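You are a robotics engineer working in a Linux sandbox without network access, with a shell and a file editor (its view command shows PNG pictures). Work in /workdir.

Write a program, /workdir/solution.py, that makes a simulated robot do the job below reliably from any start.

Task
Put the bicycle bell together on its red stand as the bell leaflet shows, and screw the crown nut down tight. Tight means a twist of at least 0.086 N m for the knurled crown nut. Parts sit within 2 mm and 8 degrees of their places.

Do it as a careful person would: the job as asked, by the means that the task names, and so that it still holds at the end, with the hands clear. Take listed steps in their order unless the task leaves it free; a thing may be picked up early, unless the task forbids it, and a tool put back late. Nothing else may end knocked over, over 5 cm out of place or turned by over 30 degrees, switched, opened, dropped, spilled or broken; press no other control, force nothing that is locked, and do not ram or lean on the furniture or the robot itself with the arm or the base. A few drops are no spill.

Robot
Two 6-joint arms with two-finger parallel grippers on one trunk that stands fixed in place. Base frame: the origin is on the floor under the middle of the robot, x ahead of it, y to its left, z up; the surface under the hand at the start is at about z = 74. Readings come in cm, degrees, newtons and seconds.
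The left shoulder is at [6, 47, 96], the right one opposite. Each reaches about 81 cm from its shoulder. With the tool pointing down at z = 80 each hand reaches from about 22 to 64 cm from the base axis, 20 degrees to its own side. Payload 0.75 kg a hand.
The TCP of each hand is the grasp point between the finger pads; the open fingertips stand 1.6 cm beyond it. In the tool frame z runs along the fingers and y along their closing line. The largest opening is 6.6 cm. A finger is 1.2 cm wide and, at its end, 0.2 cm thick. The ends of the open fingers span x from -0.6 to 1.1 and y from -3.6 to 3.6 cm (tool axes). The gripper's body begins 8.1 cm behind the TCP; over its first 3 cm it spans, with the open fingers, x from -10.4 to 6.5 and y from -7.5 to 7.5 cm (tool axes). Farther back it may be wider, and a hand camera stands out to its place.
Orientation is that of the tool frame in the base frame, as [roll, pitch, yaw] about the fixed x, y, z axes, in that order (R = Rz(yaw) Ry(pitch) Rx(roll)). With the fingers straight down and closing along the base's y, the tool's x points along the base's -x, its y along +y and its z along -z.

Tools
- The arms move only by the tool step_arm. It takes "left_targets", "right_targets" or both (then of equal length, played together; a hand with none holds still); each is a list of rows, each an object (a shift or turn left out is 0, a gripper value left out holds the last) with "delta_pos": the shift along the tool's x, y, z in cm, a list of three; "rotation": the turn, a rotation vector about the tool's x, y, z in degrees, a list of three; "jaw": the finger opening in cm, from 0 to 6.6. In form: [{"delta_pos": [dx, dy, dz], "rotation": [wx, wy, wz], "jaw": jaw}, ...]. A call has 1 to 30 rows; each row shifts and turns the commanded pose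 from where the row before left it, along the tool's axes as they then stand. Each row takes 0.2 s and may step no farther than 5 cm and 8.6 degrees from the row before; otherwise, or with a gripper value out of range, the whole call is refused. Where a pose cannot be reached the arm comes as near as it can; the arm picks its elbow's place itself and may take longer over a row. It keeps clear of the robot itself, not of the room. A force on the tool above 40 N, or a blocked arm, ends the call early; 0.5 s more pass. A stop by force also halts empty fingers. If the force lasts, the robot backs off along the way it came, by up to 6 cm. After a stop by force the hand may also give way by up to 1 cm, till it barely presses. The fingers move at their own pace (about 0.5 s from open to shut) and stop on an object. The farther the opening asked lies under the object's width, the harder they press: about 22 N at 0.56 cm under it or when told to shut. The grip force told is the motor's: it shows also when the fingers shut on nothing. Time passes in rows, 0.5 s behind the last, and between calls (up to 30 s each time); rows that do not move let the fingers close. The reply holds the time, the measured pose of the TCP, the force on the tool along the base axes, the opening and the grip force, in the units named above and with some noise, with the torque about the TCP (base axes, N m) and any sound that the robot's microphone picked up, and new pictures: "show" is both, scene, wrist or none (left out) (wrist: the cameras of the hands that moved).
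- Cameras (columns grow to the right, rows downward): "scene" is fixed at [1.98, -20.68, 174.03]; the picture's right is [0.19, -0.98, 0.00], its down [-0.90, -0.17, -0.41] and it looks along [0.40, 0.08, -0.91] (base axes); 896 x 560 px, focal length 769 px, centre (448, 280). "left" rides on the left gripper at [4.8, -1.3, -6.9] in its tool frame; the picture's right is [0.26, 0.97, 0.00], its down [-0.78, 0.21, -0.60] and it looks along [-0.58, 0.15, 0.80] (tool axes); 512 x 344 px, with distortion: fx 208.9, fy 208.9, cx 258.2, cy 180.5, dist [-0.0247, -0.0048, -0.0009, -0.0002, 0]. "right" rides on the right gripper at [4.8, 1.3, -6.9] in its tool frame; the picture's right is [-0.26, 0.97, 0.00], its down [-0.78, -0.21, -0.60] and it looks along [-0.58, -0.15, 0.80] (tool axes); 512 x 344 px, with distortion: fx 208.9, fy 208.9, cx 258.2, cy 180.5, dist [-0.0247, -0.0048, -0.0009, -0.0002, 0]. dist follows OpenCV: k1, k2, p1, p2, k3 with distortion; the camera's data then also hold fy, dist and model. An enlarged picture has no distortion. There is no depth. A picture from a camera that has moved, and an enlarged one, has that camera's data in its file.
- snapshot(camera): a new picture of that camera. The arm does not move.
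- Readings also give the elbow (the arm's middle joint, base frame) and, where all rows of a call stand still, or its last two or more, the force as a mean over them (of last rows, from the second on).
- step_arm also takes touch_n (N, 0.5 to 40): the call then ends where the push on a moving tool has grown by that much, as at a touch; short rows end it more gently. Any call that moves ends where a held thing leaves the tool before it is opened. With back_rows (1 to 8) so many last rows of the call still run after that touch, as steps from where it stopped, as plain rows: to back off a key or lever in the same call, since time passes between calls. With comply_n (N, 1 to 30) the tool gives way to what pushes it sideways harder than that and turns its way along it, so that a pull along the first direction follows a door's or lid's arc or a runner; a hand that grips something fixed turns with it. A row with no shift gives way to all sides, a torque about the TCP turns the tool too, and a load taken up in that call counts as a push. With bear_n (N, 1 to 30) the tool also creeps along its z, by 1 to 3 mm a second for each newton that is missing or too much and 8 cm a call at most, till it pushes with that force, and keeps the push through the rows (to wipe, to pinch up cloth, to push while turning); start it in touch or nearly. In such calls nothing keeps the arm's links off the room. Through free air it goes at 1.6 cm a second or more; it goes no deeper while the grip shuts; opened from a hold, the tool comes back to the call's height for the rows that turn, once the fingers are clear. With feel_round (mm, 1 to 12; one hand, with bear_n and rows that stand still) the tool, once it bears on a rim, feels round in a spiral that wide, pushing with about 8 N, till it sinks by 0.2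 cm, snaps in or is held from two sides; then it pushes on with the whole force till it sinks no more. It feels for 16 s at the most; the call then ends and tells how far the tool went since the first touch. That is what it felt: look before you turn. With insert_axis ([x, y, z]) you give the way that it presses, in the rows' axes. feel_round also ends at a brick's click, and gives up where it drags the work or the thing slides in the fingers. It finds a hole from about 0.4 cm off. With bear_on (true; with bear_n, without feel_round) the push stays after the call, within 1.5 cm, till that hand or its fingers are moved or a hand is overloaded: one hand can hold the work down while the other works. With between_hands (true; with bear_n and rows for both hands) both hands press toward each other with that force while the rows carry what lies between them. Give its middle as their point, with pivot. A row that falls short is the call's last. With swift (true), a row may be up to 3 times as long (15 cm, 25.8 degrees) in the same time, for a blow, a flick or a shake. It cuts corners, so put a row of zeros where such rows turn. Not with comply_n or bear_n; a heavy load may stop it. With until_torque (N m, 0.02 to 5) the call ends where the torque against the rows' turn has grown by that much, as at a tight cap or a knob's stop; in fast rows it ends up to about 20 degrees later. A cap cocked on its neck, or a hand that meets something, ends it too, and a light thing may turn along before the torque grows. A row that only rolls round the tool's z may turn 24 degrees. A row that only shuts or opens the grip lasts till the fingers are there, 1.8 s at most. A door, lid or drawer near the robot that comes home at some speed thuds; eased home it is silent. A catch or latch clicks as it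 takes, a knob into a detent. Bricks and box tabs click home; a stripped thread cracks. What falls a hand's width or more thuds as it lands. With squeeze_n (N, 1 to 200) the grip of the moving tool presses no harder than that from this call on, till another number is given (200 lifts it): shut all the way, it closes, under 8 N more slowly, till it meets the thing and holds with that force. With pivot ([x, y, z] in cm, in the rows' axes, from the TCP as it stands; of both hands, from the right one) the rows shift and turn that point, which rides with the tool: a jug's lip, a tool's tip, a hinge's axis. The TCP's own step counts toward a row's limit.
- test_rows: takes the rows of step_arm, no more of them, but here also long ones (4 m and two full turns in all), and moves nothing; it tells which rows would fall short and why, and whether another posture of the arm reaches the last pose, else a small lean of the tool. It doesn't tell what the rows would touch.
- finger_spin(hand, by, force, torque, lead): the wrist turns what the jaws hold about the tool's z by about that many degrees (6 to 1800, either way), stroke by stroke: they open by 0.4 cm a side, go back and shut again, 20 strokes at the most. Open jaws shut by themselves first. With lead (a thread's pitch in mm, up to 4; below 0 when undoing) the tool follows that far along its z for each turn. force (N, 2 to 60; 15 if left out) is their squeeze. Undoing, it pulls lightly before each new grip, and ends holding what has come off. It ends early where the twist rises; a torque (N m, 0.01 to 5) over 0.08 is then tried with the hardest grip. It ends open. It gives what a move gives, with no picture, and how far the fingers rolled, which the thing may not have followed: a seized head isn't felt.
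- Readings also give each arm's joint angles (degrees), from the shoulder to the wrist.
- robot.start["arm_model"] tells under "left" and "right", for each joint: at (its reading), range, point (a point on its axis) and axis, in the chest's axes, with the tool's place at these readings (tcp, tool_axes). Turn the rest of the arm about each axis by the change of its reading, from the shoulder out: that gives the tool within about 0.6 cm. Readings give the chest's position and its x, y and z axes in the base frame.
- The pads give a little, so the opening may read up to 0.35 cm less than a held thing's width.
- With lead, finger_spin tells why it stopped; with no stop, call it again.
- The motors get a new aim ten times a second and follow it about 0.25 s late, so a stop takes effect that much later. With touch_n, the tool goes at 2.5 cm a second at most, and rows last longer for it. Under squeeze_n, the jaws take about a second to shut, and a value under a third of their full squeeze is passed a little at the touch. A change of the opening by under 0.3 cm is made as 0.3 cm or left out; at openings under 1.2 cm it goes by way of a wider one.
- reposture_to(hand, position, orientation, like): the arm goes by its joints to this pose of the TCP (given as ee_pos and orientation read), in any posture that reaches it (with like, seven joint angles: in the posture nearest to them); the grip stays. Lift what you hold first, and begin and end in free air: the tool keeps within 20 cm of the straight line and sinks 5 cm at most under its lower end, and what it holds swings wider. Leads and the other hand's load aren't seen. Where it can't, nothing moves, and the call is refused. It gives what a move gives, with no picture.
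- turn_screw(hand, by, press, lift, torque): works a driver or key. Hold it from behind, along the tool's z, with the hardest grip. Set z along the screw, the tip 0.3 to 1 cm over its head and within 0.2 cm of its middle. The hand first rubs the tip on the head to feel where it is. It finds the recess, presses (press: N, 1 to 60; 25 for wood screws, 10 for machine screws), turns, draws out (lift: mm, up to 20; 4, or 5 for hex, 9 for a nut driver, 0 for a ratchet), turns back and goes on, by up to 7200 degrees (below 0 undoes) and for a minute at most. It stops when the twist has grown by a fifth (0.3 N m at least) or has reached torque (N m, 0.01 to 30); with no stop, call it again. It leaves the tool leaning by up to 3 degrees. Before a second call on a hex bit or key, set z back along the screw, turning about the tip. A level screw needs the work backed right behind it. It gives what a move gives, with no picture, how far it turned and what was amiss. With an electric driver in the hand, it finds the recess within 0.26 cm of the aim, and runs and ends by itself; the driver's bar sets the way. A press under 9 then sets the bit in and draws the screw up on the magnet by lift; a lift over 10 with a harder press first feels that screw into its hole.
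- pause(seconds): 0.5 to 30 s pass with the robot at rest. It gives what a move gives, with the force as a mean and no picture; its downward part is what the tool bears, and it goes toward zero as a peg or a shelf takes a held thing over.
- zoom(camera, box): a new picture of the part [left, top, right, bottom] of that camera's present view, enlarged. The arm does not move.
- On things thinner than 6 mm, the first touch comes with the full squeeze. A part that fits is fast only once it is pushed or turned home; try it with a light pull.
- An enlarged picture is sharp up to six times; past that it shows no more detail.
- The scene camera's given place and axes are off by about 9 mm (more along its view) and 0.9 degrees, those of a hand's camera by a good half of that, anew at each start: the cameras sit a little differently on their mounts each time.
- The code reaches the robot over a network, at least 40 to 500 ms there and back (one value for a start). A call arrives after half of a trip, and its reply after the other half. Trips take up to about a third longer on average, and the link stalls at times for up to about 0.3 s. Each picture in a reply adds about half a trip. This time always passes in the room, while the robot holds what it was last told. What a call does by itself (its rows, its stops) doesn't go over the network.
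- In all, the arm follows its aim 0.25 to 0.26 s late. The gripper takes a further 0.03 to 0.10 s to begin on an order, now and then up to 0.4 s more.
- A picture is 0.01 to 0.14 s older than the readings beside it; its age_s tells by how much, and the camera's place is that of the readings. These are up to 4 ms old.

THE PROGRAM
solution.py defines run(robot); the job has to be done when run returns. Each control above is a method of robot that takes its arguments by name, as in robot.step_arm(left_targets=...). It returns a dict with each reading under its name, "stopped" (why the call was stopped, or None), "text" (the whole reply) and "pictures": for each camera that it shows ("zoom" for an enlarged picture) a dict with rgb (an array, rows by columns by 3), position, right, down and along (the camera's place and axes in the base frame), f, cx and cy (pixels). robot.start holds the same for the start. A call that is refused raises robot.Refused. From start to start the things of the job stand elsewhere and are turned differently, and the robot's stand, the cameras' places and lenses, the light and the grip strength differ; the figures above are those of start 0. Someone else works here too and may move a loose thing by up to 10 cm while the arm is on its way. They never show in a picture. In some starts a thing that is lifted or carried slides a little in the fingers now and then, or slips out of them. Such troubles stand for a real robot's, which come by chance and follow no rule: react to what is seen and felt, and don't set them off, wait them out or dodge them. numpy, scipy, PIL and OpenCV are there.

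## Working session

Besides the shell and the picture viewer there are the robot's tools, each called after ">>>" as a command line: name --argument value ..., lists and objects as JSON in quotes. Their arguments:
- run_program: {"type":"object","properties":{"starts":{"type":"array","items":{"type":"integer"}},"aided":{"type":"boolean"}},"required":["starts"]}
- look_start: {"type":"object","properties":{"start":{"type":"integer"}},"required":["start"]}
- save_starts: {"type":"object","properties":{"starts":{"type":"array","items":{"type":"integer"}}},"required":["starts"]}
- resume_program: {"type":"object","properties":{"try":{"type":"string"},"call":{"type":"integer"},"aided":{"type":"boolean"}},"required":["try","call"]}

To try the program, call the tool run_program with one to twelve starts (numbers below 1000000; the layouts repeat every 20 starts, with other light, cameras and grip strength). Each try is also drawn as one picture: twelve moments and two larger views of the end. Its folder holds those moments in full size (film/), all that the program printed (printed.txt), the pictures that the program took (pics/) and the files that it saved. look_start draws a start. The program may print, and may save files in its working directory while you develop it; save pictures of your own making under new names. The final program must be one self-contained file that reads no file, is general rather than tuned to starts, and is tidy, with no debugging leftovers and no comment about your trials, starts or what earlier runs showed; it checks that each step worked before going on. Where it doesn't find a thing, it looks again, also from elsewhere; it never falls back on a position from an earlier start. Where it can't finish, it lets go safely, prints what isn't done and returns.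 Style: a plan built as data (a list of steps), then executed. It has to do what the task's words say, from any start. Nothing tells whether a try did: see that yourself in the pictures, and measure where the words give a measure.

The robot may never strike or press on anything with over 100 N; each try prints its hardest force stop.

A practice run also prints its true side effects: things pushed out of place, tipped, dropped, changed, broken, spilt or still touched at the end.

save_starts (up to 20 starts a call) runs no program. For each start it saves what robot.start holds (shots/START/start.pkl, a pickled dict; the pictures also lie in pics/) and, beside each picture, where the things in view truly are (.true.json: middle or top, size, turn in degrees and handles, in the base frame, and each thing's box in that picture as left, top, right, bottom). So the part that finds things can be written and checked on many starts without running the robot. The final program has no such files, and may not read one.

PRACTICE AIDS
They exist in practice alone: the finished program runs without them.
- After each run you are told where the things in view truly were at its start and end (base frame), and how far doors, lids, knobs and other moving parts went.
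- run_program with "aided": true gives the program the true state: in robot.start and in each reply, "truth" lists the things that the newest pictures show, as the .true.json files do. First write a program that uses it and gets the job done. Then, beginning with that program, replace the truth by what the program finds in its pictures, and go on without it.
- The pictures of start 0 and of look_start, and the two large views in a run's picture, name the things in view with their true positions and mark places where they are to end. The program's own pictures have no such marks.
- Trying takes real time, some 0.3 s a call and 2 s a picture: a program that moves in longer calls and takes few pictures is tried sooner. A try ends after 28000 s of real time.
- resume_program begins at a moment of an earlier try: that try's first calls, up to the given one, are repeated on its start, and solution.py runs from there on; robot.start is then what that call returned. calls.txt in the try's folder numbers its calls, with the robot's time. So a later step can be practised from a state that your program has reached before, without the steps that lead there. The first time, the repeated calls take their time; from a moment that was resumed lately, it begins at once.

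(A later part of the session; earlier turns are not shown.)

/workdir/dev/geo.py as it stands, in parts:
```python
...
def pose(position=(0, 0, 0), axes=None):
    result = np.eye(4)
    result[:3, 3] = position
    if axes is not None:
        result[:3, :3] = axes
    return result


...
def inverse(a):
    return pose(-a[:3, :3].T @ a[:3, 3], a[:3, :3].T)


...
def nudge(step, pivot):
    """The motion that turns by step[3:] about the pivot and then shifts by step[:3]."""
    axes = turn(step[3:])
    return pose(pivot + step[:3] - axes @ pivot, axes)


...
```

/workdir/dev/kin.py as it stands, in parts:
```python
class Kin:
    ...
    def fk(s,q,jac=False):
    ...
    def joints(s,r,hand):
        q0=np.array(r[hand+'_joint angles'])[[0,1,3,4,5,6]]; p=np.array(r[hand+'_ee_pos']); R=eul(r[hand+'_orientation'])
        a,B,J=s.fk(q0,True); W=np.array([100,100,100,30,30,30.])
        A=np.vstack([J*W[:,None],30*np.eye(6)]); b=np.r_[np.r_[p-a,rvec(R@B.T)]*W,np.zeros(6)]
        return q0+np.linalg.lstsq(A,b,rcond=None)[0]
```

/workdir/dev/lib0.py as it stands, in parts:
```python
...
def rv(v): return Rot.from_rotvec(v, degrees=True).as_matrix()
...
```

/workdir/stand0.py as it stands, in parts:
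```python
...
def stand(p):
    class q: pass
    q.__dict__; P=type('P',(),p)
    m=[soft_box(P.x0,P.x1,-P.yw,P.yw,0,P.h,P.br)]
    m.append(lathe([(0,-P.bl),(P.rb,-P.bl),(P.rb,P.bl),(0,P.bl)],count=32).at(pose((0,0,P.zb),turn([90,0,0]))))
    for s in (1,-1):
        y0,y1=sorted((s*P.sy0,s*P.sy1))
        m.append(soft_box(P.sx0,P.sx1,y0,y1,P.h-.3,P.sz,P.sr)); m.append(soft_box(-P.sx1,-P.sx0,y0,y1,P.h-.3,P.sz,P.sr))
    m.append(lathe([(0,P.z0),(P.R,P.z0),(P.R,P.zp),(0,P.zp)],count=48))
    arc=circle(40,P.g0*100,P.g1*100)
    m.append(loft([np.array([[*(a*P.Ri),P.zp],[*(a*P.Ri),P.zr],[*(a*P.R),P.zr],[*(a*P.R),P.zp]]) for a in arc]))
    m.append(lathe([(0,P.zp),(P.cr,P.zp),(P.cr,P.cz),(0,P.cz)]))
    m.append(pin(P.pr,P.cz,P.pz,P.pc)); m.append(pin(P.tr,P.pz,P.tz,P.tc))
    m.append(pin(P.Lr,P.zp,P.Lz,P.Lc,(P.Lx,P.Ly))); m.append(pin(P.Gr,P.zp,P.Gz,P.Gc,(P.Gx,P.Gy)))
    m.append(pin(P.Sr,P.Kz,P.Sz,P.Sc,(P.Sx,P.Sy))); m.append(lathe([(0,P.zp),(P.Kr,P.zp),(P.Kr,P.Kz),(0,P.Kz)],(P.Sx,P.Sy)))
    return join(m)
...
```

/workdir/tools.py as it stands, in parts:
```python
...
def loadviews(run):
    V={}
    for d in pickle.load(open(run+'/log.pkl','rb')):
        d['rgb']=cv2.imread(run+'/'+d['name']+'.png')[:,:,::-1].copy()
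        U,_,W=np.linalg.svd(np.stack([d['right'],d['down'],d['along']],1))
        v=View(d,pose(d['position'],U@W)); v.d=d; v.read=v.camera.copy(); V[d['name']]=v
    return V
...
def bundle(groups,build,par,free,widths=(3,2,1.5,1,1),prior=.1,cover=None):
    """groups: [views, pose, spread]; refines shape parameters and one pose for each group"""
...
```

View /workdir/pics/a.png

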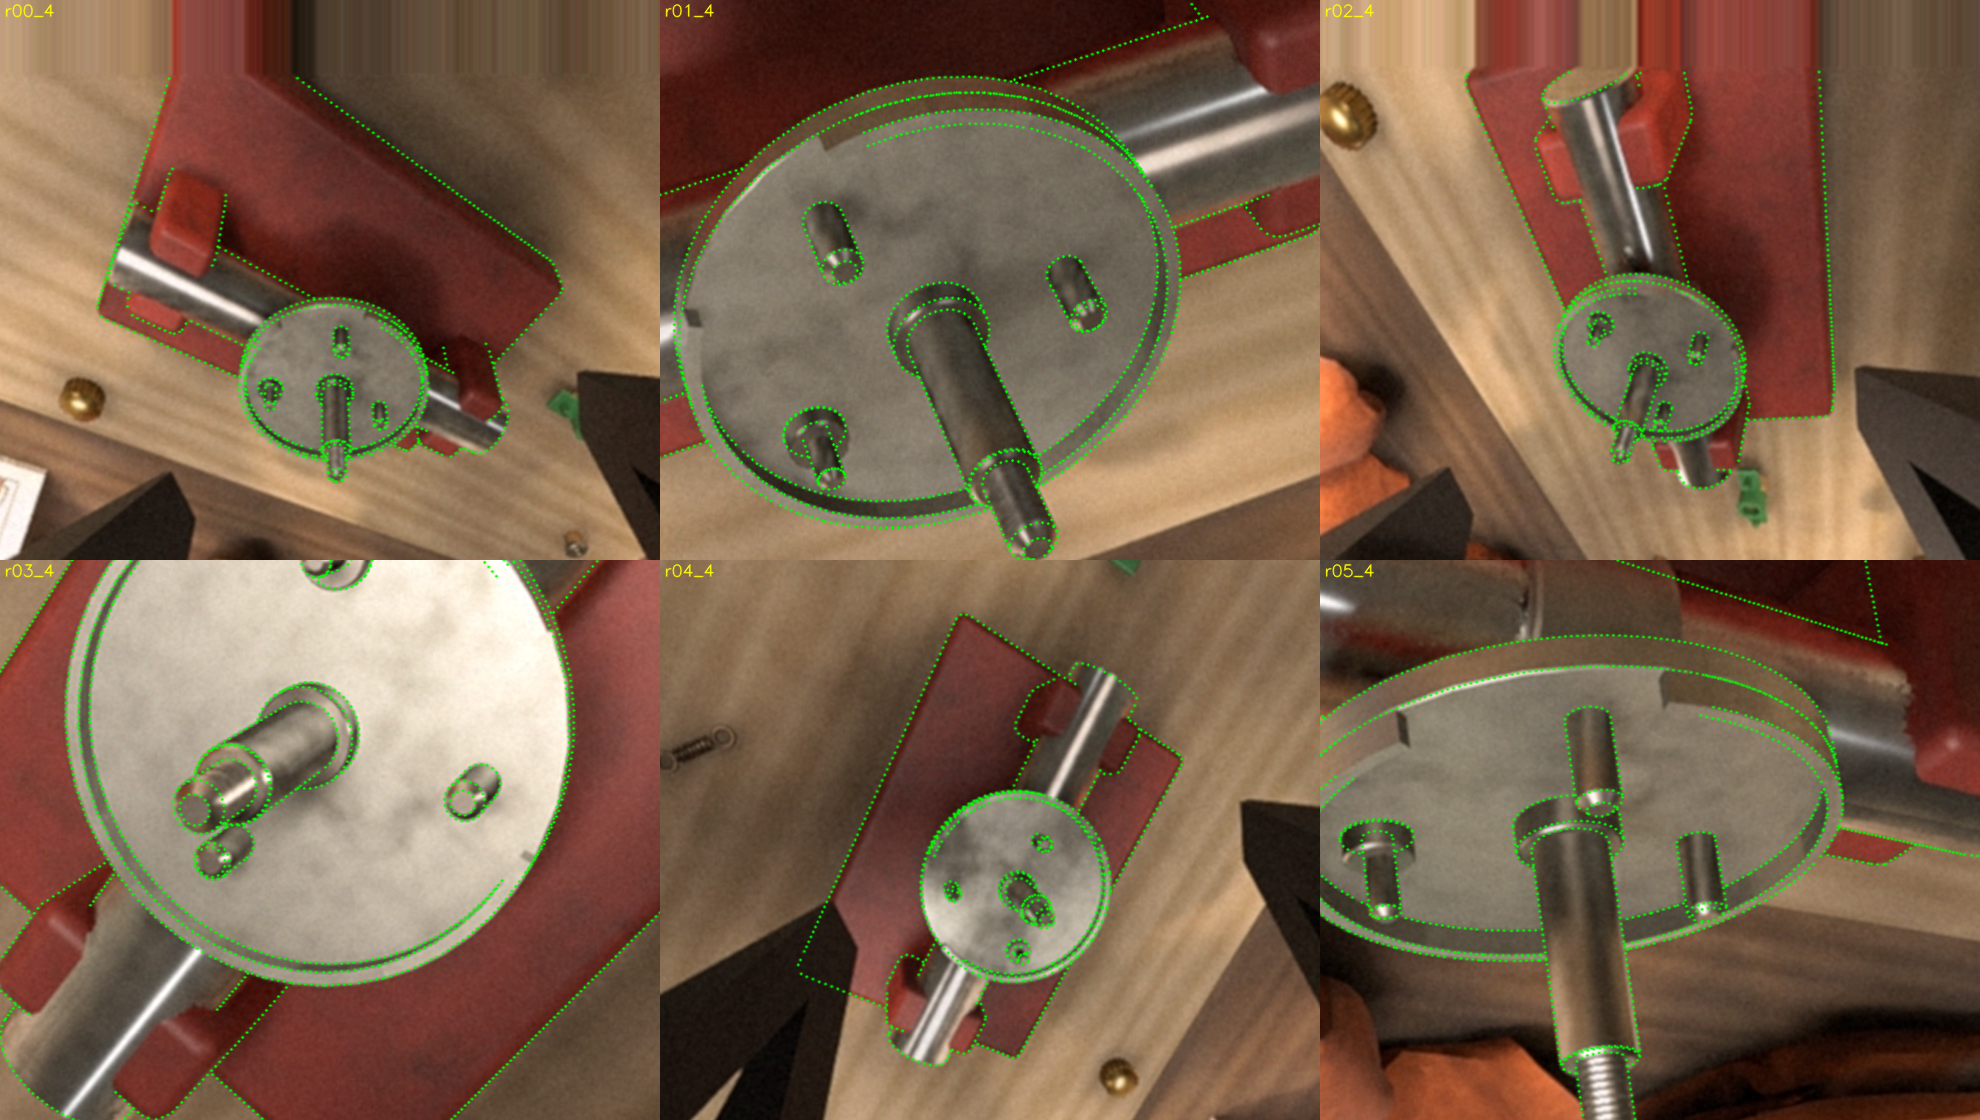

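```bash
cd /workdir; export OMP_NUM_THREADS=1 OPENBLAS_NUM_THREADS=1; sed -i 's/-P.yw,P.yw,0,P.h,P.br/-P.yw,P.yw,P.b0,P.h,P.br/' stand0.py; cat > stand2.py <<'EOF'
from stand0 import *
par,S=pickle.load(open('stand.pkl','rb'))
for k in 'h zb sz z0 zp zr cz pz tz Lz Gz Sz Kz'.split(): par[k]+=.198
par.update(b0=.2,Sc=.06,Kz=6.4,Gc=.08,pc=.05,g0=-.96,g1=1.78,sx0=.7,cz=6.45,Gz=7.0)
G=[];VV={}
for run,n,T,s,sc in S:
    V=VV.setdefault(run,None) or loadviews(run); VV[run]=V
    G.append([[V[n[:-1]+'1.5'],V[n]],T@pose((0,0,-.198)),np.array([.5,.5,.5,3,3,3]),run,n,s,sc])
M=stand(par)
for g in G:
    if g[6]<.4:
        c=np.array(g[5])+[0,0,7]
        best=max((fit(g[0][:1],M,pose(g[5]+RNG.normal(size=3)*.8),np.array([.7,.7,.7,3,3,3]),pivot=c) for k in range(12)),key=lambda m:m.score)
        m=fit(g[0],M,best.pose,np.array([.1,.1,.1,1,1,1]),pivot=c); g[1]=m.pose; g[6]=m.score; print(g[3],g[4],m.score)
free=[k for k in par if k not in ('R','tz','sx0')]
good=[g for g in G if g[6]>.4]
par=bundle(good,stand,par,free,widths=(2,1.5,1,1,1,.8,.8))
pickle.dump((par,[(g[3],g[4],g[1],g[5],g[6]) for g in G]),open('stand2.pkl','wb'))
for g in G:
    v=g[0][1]; r=v.d['reading']; h={'l':'left','r':'right'}[g[4][0]]
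    p=np.array(r[h+'_ee_pos']); true=pose(g[5])@inverse(g[1])
    if g[3].endswith('18') or g[3].endswith('13'): print(g[3][-2:],g[4],'%.2f'%g[6],gap(true,np.eye(4),p).round(2),r[h+'_joint angles'])
EOF
time python3 stand2.py
```

```text
runs/009_start13 l01_4 0.39350490078678757
runs/009_start18 r01_4 0.5516520315927491
runs/009_start18 r02_4 0.5785426543004469
runs/009_start18 r03_4 0.7093820529805037
runs/009_start18 r06_4 0.6157819417117802
runs/009_start18 r08_4 0.26272774277617256
runs/009_start18 r09_4 0.695820619721562
runs/009_start18 r11_4 0.5269957991921984
x0=-4.503(1), x1=4.491(1), yw=6.492(1), h=1.976(4), br=0.273(5), bl=6.393(1), rb=1.061(0), zb=4.333(2), sy0=4.207(1), sy1=5.785(1), sx1=1.487(0), sz=5.185(3), sr=0.254(3), z0=5.923(2), zp=6.212(2), zr=6.512(1), Ri=2.550(0), g0=-0.938(2), g1=1.759(2), cr=0.529(0), cz=6.490(2), pr=0.382(0), pz=8.755(2), pc=0.050(0), tr=0.245(0), tc=0.105(1), Lr=0.202(0), Lz=7.082(2), Lc=0.081(1), Lx=-1.701(0), Ly=-0.800(0), Gr=0.203(0), Gz=7.078(2), Gc=0.082(1), Gx=-0.103(0), Gy=1.497(0), Sr=0.151(0), Sz=7.073(3), Sc=0.071(1), Sx=0.901(0), Sy=-1.601(0), Kr=0.348(0), Kz=6.452(2), b0=0.213(6)
13 l00_4 0.52 [ 0.19  0.26  0.02 -0.67  1.78  0.69] [57.4, 27.3, 0.0, 84.6, -4.0, 53.0, 14.5]
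13 l01_4 0.39 [-0.18  0.53 -0.35 -0.91 -1.6   0.26] [59.5, 25.8, 0.0, 88.5, -6.8, 44.8, 61.4]
13 l02_4 0.54 [ 0.18  0.34 -0.01 -0.72  1.48  0.98] [55.6, 22.9, 0.0, 93.9, -6.4, 42.2, -28.6]
13 l03_4 0.57 [-0.01  0.46 -0.23 -0.69  1.96  0.53] [60.4, 32.5, 0.0, 74.8, -20.5, 62.6, -68.4]
13 l04_4 0.61 [ 0.38  0.33  0.19 -1.28  1.89  0.39] [50.7, 32.4, 0.0, 75.1, 15.2, 56.7, 90.7]
13 l06_4 0.55 [ 0.06  0.11  0.08 -0.91  2.18 -0.07] [57.5, 32.4, 0.0, 62.3, -0.2, 86.8, 12.7]
13 l07_4 0.56 [ 0.3   0.06  0.43 -1.75  1.4   0.34] [43.0, 40.0, 0.0, 63.2, 25.2, 78.5, -7.4]
13 l08_4 0.54 [ 0.15  0.34 -0.28 -0.23  2.6  -0.05] [67.2, 52.4, 0.0, 41.3, -23.3, 95.2, 22.0]
13 l09_4 0.59 [ 0.07  0.64 -0.28 -0.63  1.96  0.7 ] [61.4, 31.6, 0.0, 81.4, -25.4, 52.9, -97.8]
13 l10_4 0.68 [ 0.36  0.56  0.01 -1.05  1.83  0.62] [54.2, 28.8, 0.0, 85.6, 2.2, 40.6, 154.5]
13 l11_4 0.48 [ 0.43  0.73 -0.21  0.55  1.95  1.13] [74.4, 19.8, 0.0, 102.3, -42.7, 44.1, 82.7]
13 r00_4 0.56 [-0.38  0.63  0.14  0.52 -2.72  2.19] [58.6, 30.0, 0.0, 79.5, -4.2, 55.3, 15.5]
13 r01_4 0.53 [-0.55  0.7   0.15  0.42 -2.62  2.36] [60.7, 28.8, 0.0, 83.4, -7.3, 46.7, 62.9]
13 r02_4 0.57 [-0.42  0.71  0.29  0.39 -2.77  2.44] [56.9, 25.7, 0.0, 89.4, -6.7, 43.6, -27.0]
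13 r03_4 0.64 [-0.43  0.95  0.21  0.43 -2.37  2.85] [61.6, 35.8, 0.0, 69.1, -20.2, 65.1, -68.1]
13 r04_4 0.57 [-0.34  0.49  0.03  0.43 -3.02  1.64] [52.2, 36.1, 0.0, 69.5, 14.4, 58.8, 93.0]
13 r05_4 0.51 [-1.32  0.76  0.21  0.01 -1.17  3.68] [61.4, 22.4, 0.0, 108.7, -50.6, 14.0, 62.4]
13 r06_4 0.56 [-0.23  0.66 -0.08  0.69 -2.66  1.82] [58.7, 34.9, 0.0, 55.0, 0.0, 89.8, 13.6]
13 r07_4 0.59 [-0.1   0.37 -0.32  0.19 -3.13  0.95] [44.3, 43.2, 0.0, 57.0, 25.1, 80.6, -5.3]
13 r08_4 0.51 [-0.31  0.82  0.    0.34 -2.03  2.31] [67.9, 60.3, 0.0, 26.5, -23.4, 102.1, 19.4]
13 r09_4 0.66 [-0.63  1.05  0.26  0.39 -2.2   3.16] [62.5, 35.0, 0.0, 75.8, -25.0, 55.4, -98.0]
13 r10_4 0.64 [-0.56  0.7   0.24  0.52 -2.87  2.3 ] [55.4, 31.7, 0.0, 80.8, 1.3, 42.4, 156.4]
13 r11_4 0.47 [-1.04  0.92  0.14  0.02 -1.17  3.38] [74.9, 22.7, 0.0, 98.1, -42.2, 44.9, 82.1]
18 l00_4 0.51 [-0.97  0.26  0.81  0.35 -1.59 -3.87] [62.9, 46.5, 0.0, 50.3, -4.8, 68.5, 18.9]
18 l01_4 0.50 [-1.14 -0.21  0.88  0.49 -1.58 -3.89] [65.0, 45.0, 0.0, 56.4, -7.7, 59.4, 65.4]
18 l02_4 0.43 [-0.56  0.76  0.85  0.58 -1.61 -4.14] [61.8, 39.7, 0.0, 65.6, -7.9, 54.8, -22.8]
18 l03_4 0.54 [-0.11  0.37  1.18  0.79 -0.98 -3.82] [65.3, 58.2, 0.0, 27.8, -19.0, 84.7, -71.4]
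18 l04_4 0.54 [-0.39 -0.64  1.24 -0.22 -1.8  -3.34] [57.1, 56.2, 0.0, 35.6, 11.3, 72.5, 101.7]
18 l05_4 0.48 [-1.46  0.49  0.38  1.4  -1.96 -3.52] [66.2, 33.5, 0.0, 88.8, -36.6, 23.4, 50.5]
18 l09_4 0.58 [ 0.06  0.1   1.27  1.06 -1.18 -3.91] [66.2, 50.7, 0.0, 43.5, -22.9, 70.4, -101.6]
18 l10_4 0.65 [-0.01 -0.56  1.36  0.28 -1.9  -3.73] [60.3, 47.2, 0.0, 53.8, -1.7, 54.3, 162.6]
18 l11_4 0.46 [-1.55 -0.06  0.38  1.65 -1.06 -3.94] [77.5, 37.0, 0.0, 73.6, -36.7, 54.8, 75.2]
18 r00_4 0.57 [ 0.79  1.41  0.48 -0.9  -4.37  3.23] [51.2, 16.2, 0.0, 102.7, -2.7, 45.5, 7.6]
18 r01_4 0.55 [ 0.55  0.73  0.38 -0.86 -4.62  3.18] [53.8, 14.7, 0.0, 106.8, -5.3, 37.0, 55.3]
18 r02_4 0.58 [-0.    2.15  0.62 -1.02 -3.32  3.56] [48.7, 12.7, 0.0, 110.3, -3.2, 35.2, -37.5]
18 r03_4 0.71 [-0.63  2.49  0.29 -0.99 -3.48  3.44] [55.4, 19.8, 0.0, 96.3, -22.1, 52.6, -69.8]
18 r04_4 0.63 [ 0.04 -0.45 -0.66 -2.7  -4.58  2.2 ] [44.2, 20.9, 0.0, 94.1, 18.9, 51.1, 80.3]
18 r06_4 0.62 [ 1.27  1.08  0.03 -1.25 -5.08  1.9 ] [51.8, 18.4, 0.0, 85.0, -0.2, 77.9, 7.2]
18 r07_4 0.58 [ 0.86  0.69 -0.94 -3.01 -3.89  1.66] [36.0, 29.3, 0.0, 82.0, 25.4, 73.8, -17.6]
18 r08_4 0.26 [1.58 1.61 1.9  1.75 0.78 2.95] [63.8, 33.8, 0.0, 76.1, -24.3, 79.2, 25.4]
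18 r09_4 0.70 [-1.34  2.21  0.05 -1.26 -3.2   3.72] [56.1, 19.5, 0.0, 101.3, -27.1, 43.6, -98.7]
18 r10_4 0.68 [-1.16  0.18 -0.48 -2.53 -3.98  2.98] [47.7, 18.1, 0.0, 102.9, 7.5, 34.3, 143.9]
18 r11_4 0.53 [-0.07  1.8   1.18  0.55 -3.46  4.75] [70.9, 7.6, 0.0, 121.8, -49.6, 36.9, 88.1]
real	0m21.944s
user	0m21.621s
sys	0m0.320s
```

```bash
cd /workdir; export OMP_NUM_THREADS=1 OPENBLAS_NUM_THREADS=1; cat > cal0.py <<'EOF'
from stand0 import *
exec(open('dev/lib0.py').read().split('class Arm')[0]); exec(open('dev/kin.py').read())
from scipy.optimize import least_squares
par,S=pickle.load(open('stand2.pkl','rb'))
def grav(K,q):
    p,R,J=K.fk(q,True); z=R[:,2]; W=p-20*z
    A=J[3:].T; sh=K.pt[1]
    # elbow position from jacobian
    Kq=[]; Rr=np.eye(3); t=np.zeros(3)
    for j in range(6):
        Kq.append(Rr@K.pt[j]+t); Q=rv(K.ax[j]*(q[j]-K.at[j])); t=t+Rr@(K.pt[j]-Q@K.pt[j]); Rr=Rr@Q
    E=Kq[2]; masses=[(.8,(sh+E*2)/3,1),(.7,(E+W)/2,2),(.9,W+9*z,5)]
    return np.array([sum(m*9.81*.01*np.cross(c-Kq[j],[0,0,-1])@A[j] for m,c,l in masses if l>=j) for j in range(6)])
for run in ('runs/009_start13','runs/009_start3','runs/009_start18'):
  st=pickle.load(open('shots/%s/start.pkl'%run.split('start')[1],'rb')); LG={d['name']:d for d in pickle.load(open(run+'/log.pkl','rb'))}
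  for h in ('left','right'):
    K=Kin(st,h); D=[]
    for r,n,T,s,sc in S:
        if r==run and n[0]==h[0] and sc>.42:
            d=LG[n]; U,_,W=np.linalg.svd(np.stack([d['right'],d['down'],d['along']],1)); cam=pose(d['position'],U@W)
            q=K.joints(d['reading'],h); tool=pose(*K.fk(q)); D.append((q,inverse(tool)@cam,pose(s)@inverse(T)@cam,np.array(s)+[0,0,7],grav(K,q),n))
    mount=D[0][1]
    def res(x,model,raw=False):
        out=[]
        for q,m,true,c,g,n in D:
            dq=x[:6]*('o' in model)+x[12:18]*g*('g' in model)
            C=pose(*K.fk(q+dq))@nudge(x[6:12],mount[:3,3])@mount
            if 'b' in model: C=nudge(x[18:24],c)@C
            out.append(gap(true,C,c)/[.03,.03,.03,.15,.15,.15])
        if raw: return np.array(out)*[.03,.03,.03,.15,.15,.15]
        return np.r_[np.ravel(out),x/np.r_[[3]*6,[.5]*3,[1.5]*3,[1,1,1,3,3,3],1,1,1,3,3,3]]
    print(run,h,len(D),'mount sd',np.std([gap(d[1],mount,mount[:3,3]) for d in D],0))
    for model in ('o','og','ob','ogb'):
        r=least_squares(res,np.zeros(24),args=(model,),loss='soft_l1'); R=res(r.x,model,True)
        print('  ',model,'rms',np.sqrt((R**2).mean(0)).round(2),'off',r.x[:6].round(2),'mount',r.x[6:12].round(2),r.x[12:18].round(2) if 'g' in model else '',r.x[18:].round(2) if 'b' in model else '')
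EOF
time python3 cal0.py
```

```text
runs/009_start13 left 10 mount sd [0.05  0.045 0.033 0.054 0.063 0.029]
   o rms [0.02 0.02 0.04 0.04 0.13 0.11] off [-1.06 -0.29  0.41  2.5   0.02 -1.11] mount [-0.12 -0.01 -0.02 -0.19  0.14  0.3 ]  
   og rms [0.02 0.02 0.04 0.05 0.12 0.1 ] off [-1.06 -0.37  0.62  2.51  0.   -1.11] mount [-0.11 -0.01 -0.03 -0.19  0.14  0.3 ] [ 0.    0.01 -0.06 -0.1   0.05  0.  ] 
   ob rms [0.02 0.02 0.04 0.03 0.04 0.07] off [-0.93  0.03  0.43  2.47 -0.14 -0.92] mount [-0.12 -0.03  0.03 -0.2   0.13  0.27]  [ 0.1   0.06  0.36 -0.15 -0.02 -0.1 ]
   ogb rms [0.02 0.01 0.04 0.04 0.03 0.07] off [-0.92  0.31  0.94  2.45 -0.14 -0.9 ] mount [-0.13 -0.03  0.08 -0.2   0.14  0.27] [-0.   -0.01 -0.21 -0.02  0.3  -0.  ] [ 0.04  0.14  0.43 -0.14  0.01 -0.1 ]
runs/009_start13 right 12 mount sd [0.044 0.045 0.03  0.037 0.049 0.042]
   o rms [0.02 0.03 0.04 0.26 0.41 0.1 ] off [ 1.02  0.09  0.43 -1.61 -2.16 -0.53] mount [ 0.1   0.04 -0.31  0.22 -0.1  -0.14]  
   og rms [0.02 0.03 0.04 0.29 0.37 0.11] off [ 1.04 -0.28  1.08 -1.64 -2.16 -0.51] mount [ 0.1   0.04 -0.23  0.22 -0.11 -0.14] [ 0.    0.03 -0.16  0.25  0.02  0.  ] 
   ob rms [0.02 0.02 0.03 0.09 0.08 0.08] off [ 0.82  0.21  0.32 -1.43 -2.37 -1.11] mount [ 0.07 -0.04 -0.22  0.13  0.03 -0.22]  [-0.21 -0.06  0.13 -0.08 -0.37 -0.46]
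   ogb rms [0.01 0.01 0.03 0.07 0.06 0.09] off [ 0.85  1.18  0.79 -1.48 -2.48 -1.11] mount [ 0.05 -0.04 -0.08  0.11  0.08 -0.22] [-0.   -0.02 -0.15  0.57  0.45 -0.01] [-0.18  0.01  1.05  0.53 -0.73 -0.49]
runs/009_start3 left 11 mount sd [0.059 0.054 0.031 0.038 0.05  0.029]
   o rms [0.03 0.02 0.03 0.1  0.18 0.13] off [-0.08  0.32 -0.43 -0.53  1.08 -0.5 ] mount [-0.25 -0.02 -0.25 -0.34 -0.38  0.19]  
   og rms [0.02 0.02 0.02 0.12 0.2  0.11] off [-0.06  0.55  0.27 -0.58  1.07 -0.46] mount [-0.26 -0.01 -0.27 -0.32 -0.39  0.17] [-0.   -0.03 -0.2  -0.28 -0.02 -0.01] 
   ob rms [0.01 0.01 0.02 0.03 0.05 0.06] off [-0.01 -0.05  0.22 -0.6   0.8  -0.15] mount [-0.25 -0.04 -0.19 -0.31 -0.41  0.11]  [ 0.17 -0.14  0.07  0.09  0.1  -0.32]
   ogb rms [0.01 0.01 0.02 0.04 0.05 0.06] off [-0.    0.26  0.32 -0.63  0.76 -0.15] mount [-0.25 -0.04 -0.17 -0.3  -0.4   0.11] [ 0.   -0.01 -0.01  0.24 -0.    0.  ] [ 0.22 -0.21  0.38 -0.15 -0.07 -0.3 ]
runs/009_start3 right 10 mount sd [0.055 0.058 0.029 0.042 0.069 0.019]
   o rms [0.04 0.01 0.04 0.06 0.24 0.14] off [ 0.93  0.06 -0.34 -1.99 -0.54  2.2 ] mount [-0.15  0.01 -0.69 -0.11  0.37  0.43]  
   og rms [0.03 0.02 0.03 0.06 0.27 0.15] off [ 0.94  0.1   0.18 -2.01 -0.54  2.23] mount [-0.15  0.01 -0.72 -0.11  0.36  0.43] [-0.    0.   -0.15 -0.17  0.02  0.02] 
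   ob rms [0.02 0.02 0.02 0.04 0.1  0.13] off [ 0.91 -0.63  0.1  -2.26 -0.61  1.88] mount [-0.14  0.01 -0.63 -0.02  0.34  0.38]  [-0.11  0.07 -0.45 -0.06  0.7  -0.36]
   ogb rms [0.01 0.01 0.02 0.03 0.08 0.13] off [ 0.93 -0.32  1.12 -2.3  -0.62  1.92] mount [-0.16  0.01 -0.55 -0.04  0.33  0.38] [-0.   -0.02 -0.32  0.06  0.12  0.05] [-0.15  0.   -0.31 -0.05  0.72 -0.34]
runs/009_start18 left 9 mount sd [0.059 0.052 0.026 0.058 0.058 0.023]
   o rms [0.01 0.01 0.03 0.06 0.1  0.15] off [ 0.31 -0.11  0.47 -0.47 -1.02 -2.89] mount [ 0.66 -0.25 -1.15 -0.08 -0.02  0.68]  
   og rms [0.01 0.01 0.03 0.05 0.09 0.15] off [ 0.34 -0.38  1.06 -0.53 -1.02 -2.87] mount [ 0.66 -0.25 -1.08 -0.07 -0.01  0.67] [-0.    0.02 -0.13  0.26  0.14 -0.  ] 
   ob rms [0.01 0.01 0.02 0.06 0.05 0.16] off [ 0.25  0.14  0.41 -0.31 -1.13 -2.82] mount [ 0.66 -0.24 -1.11 -0.05 -0.02  0.67]  [-0.03  0.02  0.28  0.03 -0.29 -0.11]
   ogb rms [0.01 0.01 0.02 0.05 0.05 0.16] off [ 0.25  0.31  0.39 -0.31 -1.2  -2.81] mount [ 0.66 -0.24 -1.07 -0.05 -0.01  0.67] [ 0.   -0.    0.    0.11  0.2  -0.01] [-0.02  0.    0.49 -0.09 -0.37 -0.11]
runs/009_start18 right 10 mount sd [0.048 0.04  0.015 0.063 0.07  0.023]
   o rms [0.02 0.02 0.02 0.32 0.31 0.19] off [ 2.38  0.47 -0.24 -5.05 -1.39  1.31] mount [-0.99 -0.46 -0.11 -0.26 -0.69  0.48]  
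   og rms [0.03 0.01 0.02 0.31 0.29 0.18] off [ 2.41  0.48  0.36 -5.13 -1.37  1.37] mount [-1.01 -0.47 -0.06 -0.29 -0.68  0.49] [ 0.   -0.01 -0.17  0.14  0.24 -0.01] 
   ob rms [0.01 0.01 0.02 0.07 0.1  0.09] off [ 2.01  0.12 -0.21 -4.96 -1.42  0.52] mount [-1.01 -0.54 -0.1  -0.31 -0.59  0.31]  [-0.28  0.13 -0.27 -0.25  0.   -0.6 ]
   ogb rms [0.01 0.01 0.02 0.06 0.08 0.09] off [ 2.02  0.56  0.27 -4.94 -1.42  0.6 ] mount [-1.03 -0.54  0.02 -0.33 -0.58  0.34] [-0.   -0.01 -0.23  0.15  0.32 -0.03] [-0.37  0.02  0.   -0.18 -0.11 -0.49]
real	0m15.491s
user	0m15.441s
sys	0m0.032s
```

```bash
cd /workdir; ls; ls dev runs; wc -l dev/*.py *.py
```

```text
an1.py
an2.py
an3.py
an4.py
ba0.py
cal0.py
dev
mont.py
pics
plot.py
runs
shots
solution.py
stand.pkl
stand0.py
stand1.py
stand2.pkl
stand2.py
start0
tools.py
dev:
e1.py
e2.py
e3.py
e4.py
e5.py
e6.py
e7.py
geo.py
kin.py
lib0.py
vis.py

runs:
002_start14
003_start14
004_start0
005_start0
006_start0
007_start0
008_start0
009_start13
009_start18
009_start3
   23 dev/e1.py
   12 dev/e2.py
   21 dev/e3.py
   21 dev/e4.py
   16 dev/e5.py
   34 dev/e6.py
    7 dev/e7.py
  163 dev/geo.py
   27 dev/kin.py
   54 dev/lib0.py
  165 dev/vis.py
   10 an1.py
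   12 an2.py
   12 an3.py
   13 an4.py
   16 ba0.py
   35 cal0.py
   16 mont.py
   16 plot.py
  122 solution.py
   27 stand0.py
   23 stand1.py
   22 stand2.py
   43 tools.py
  910 total
```

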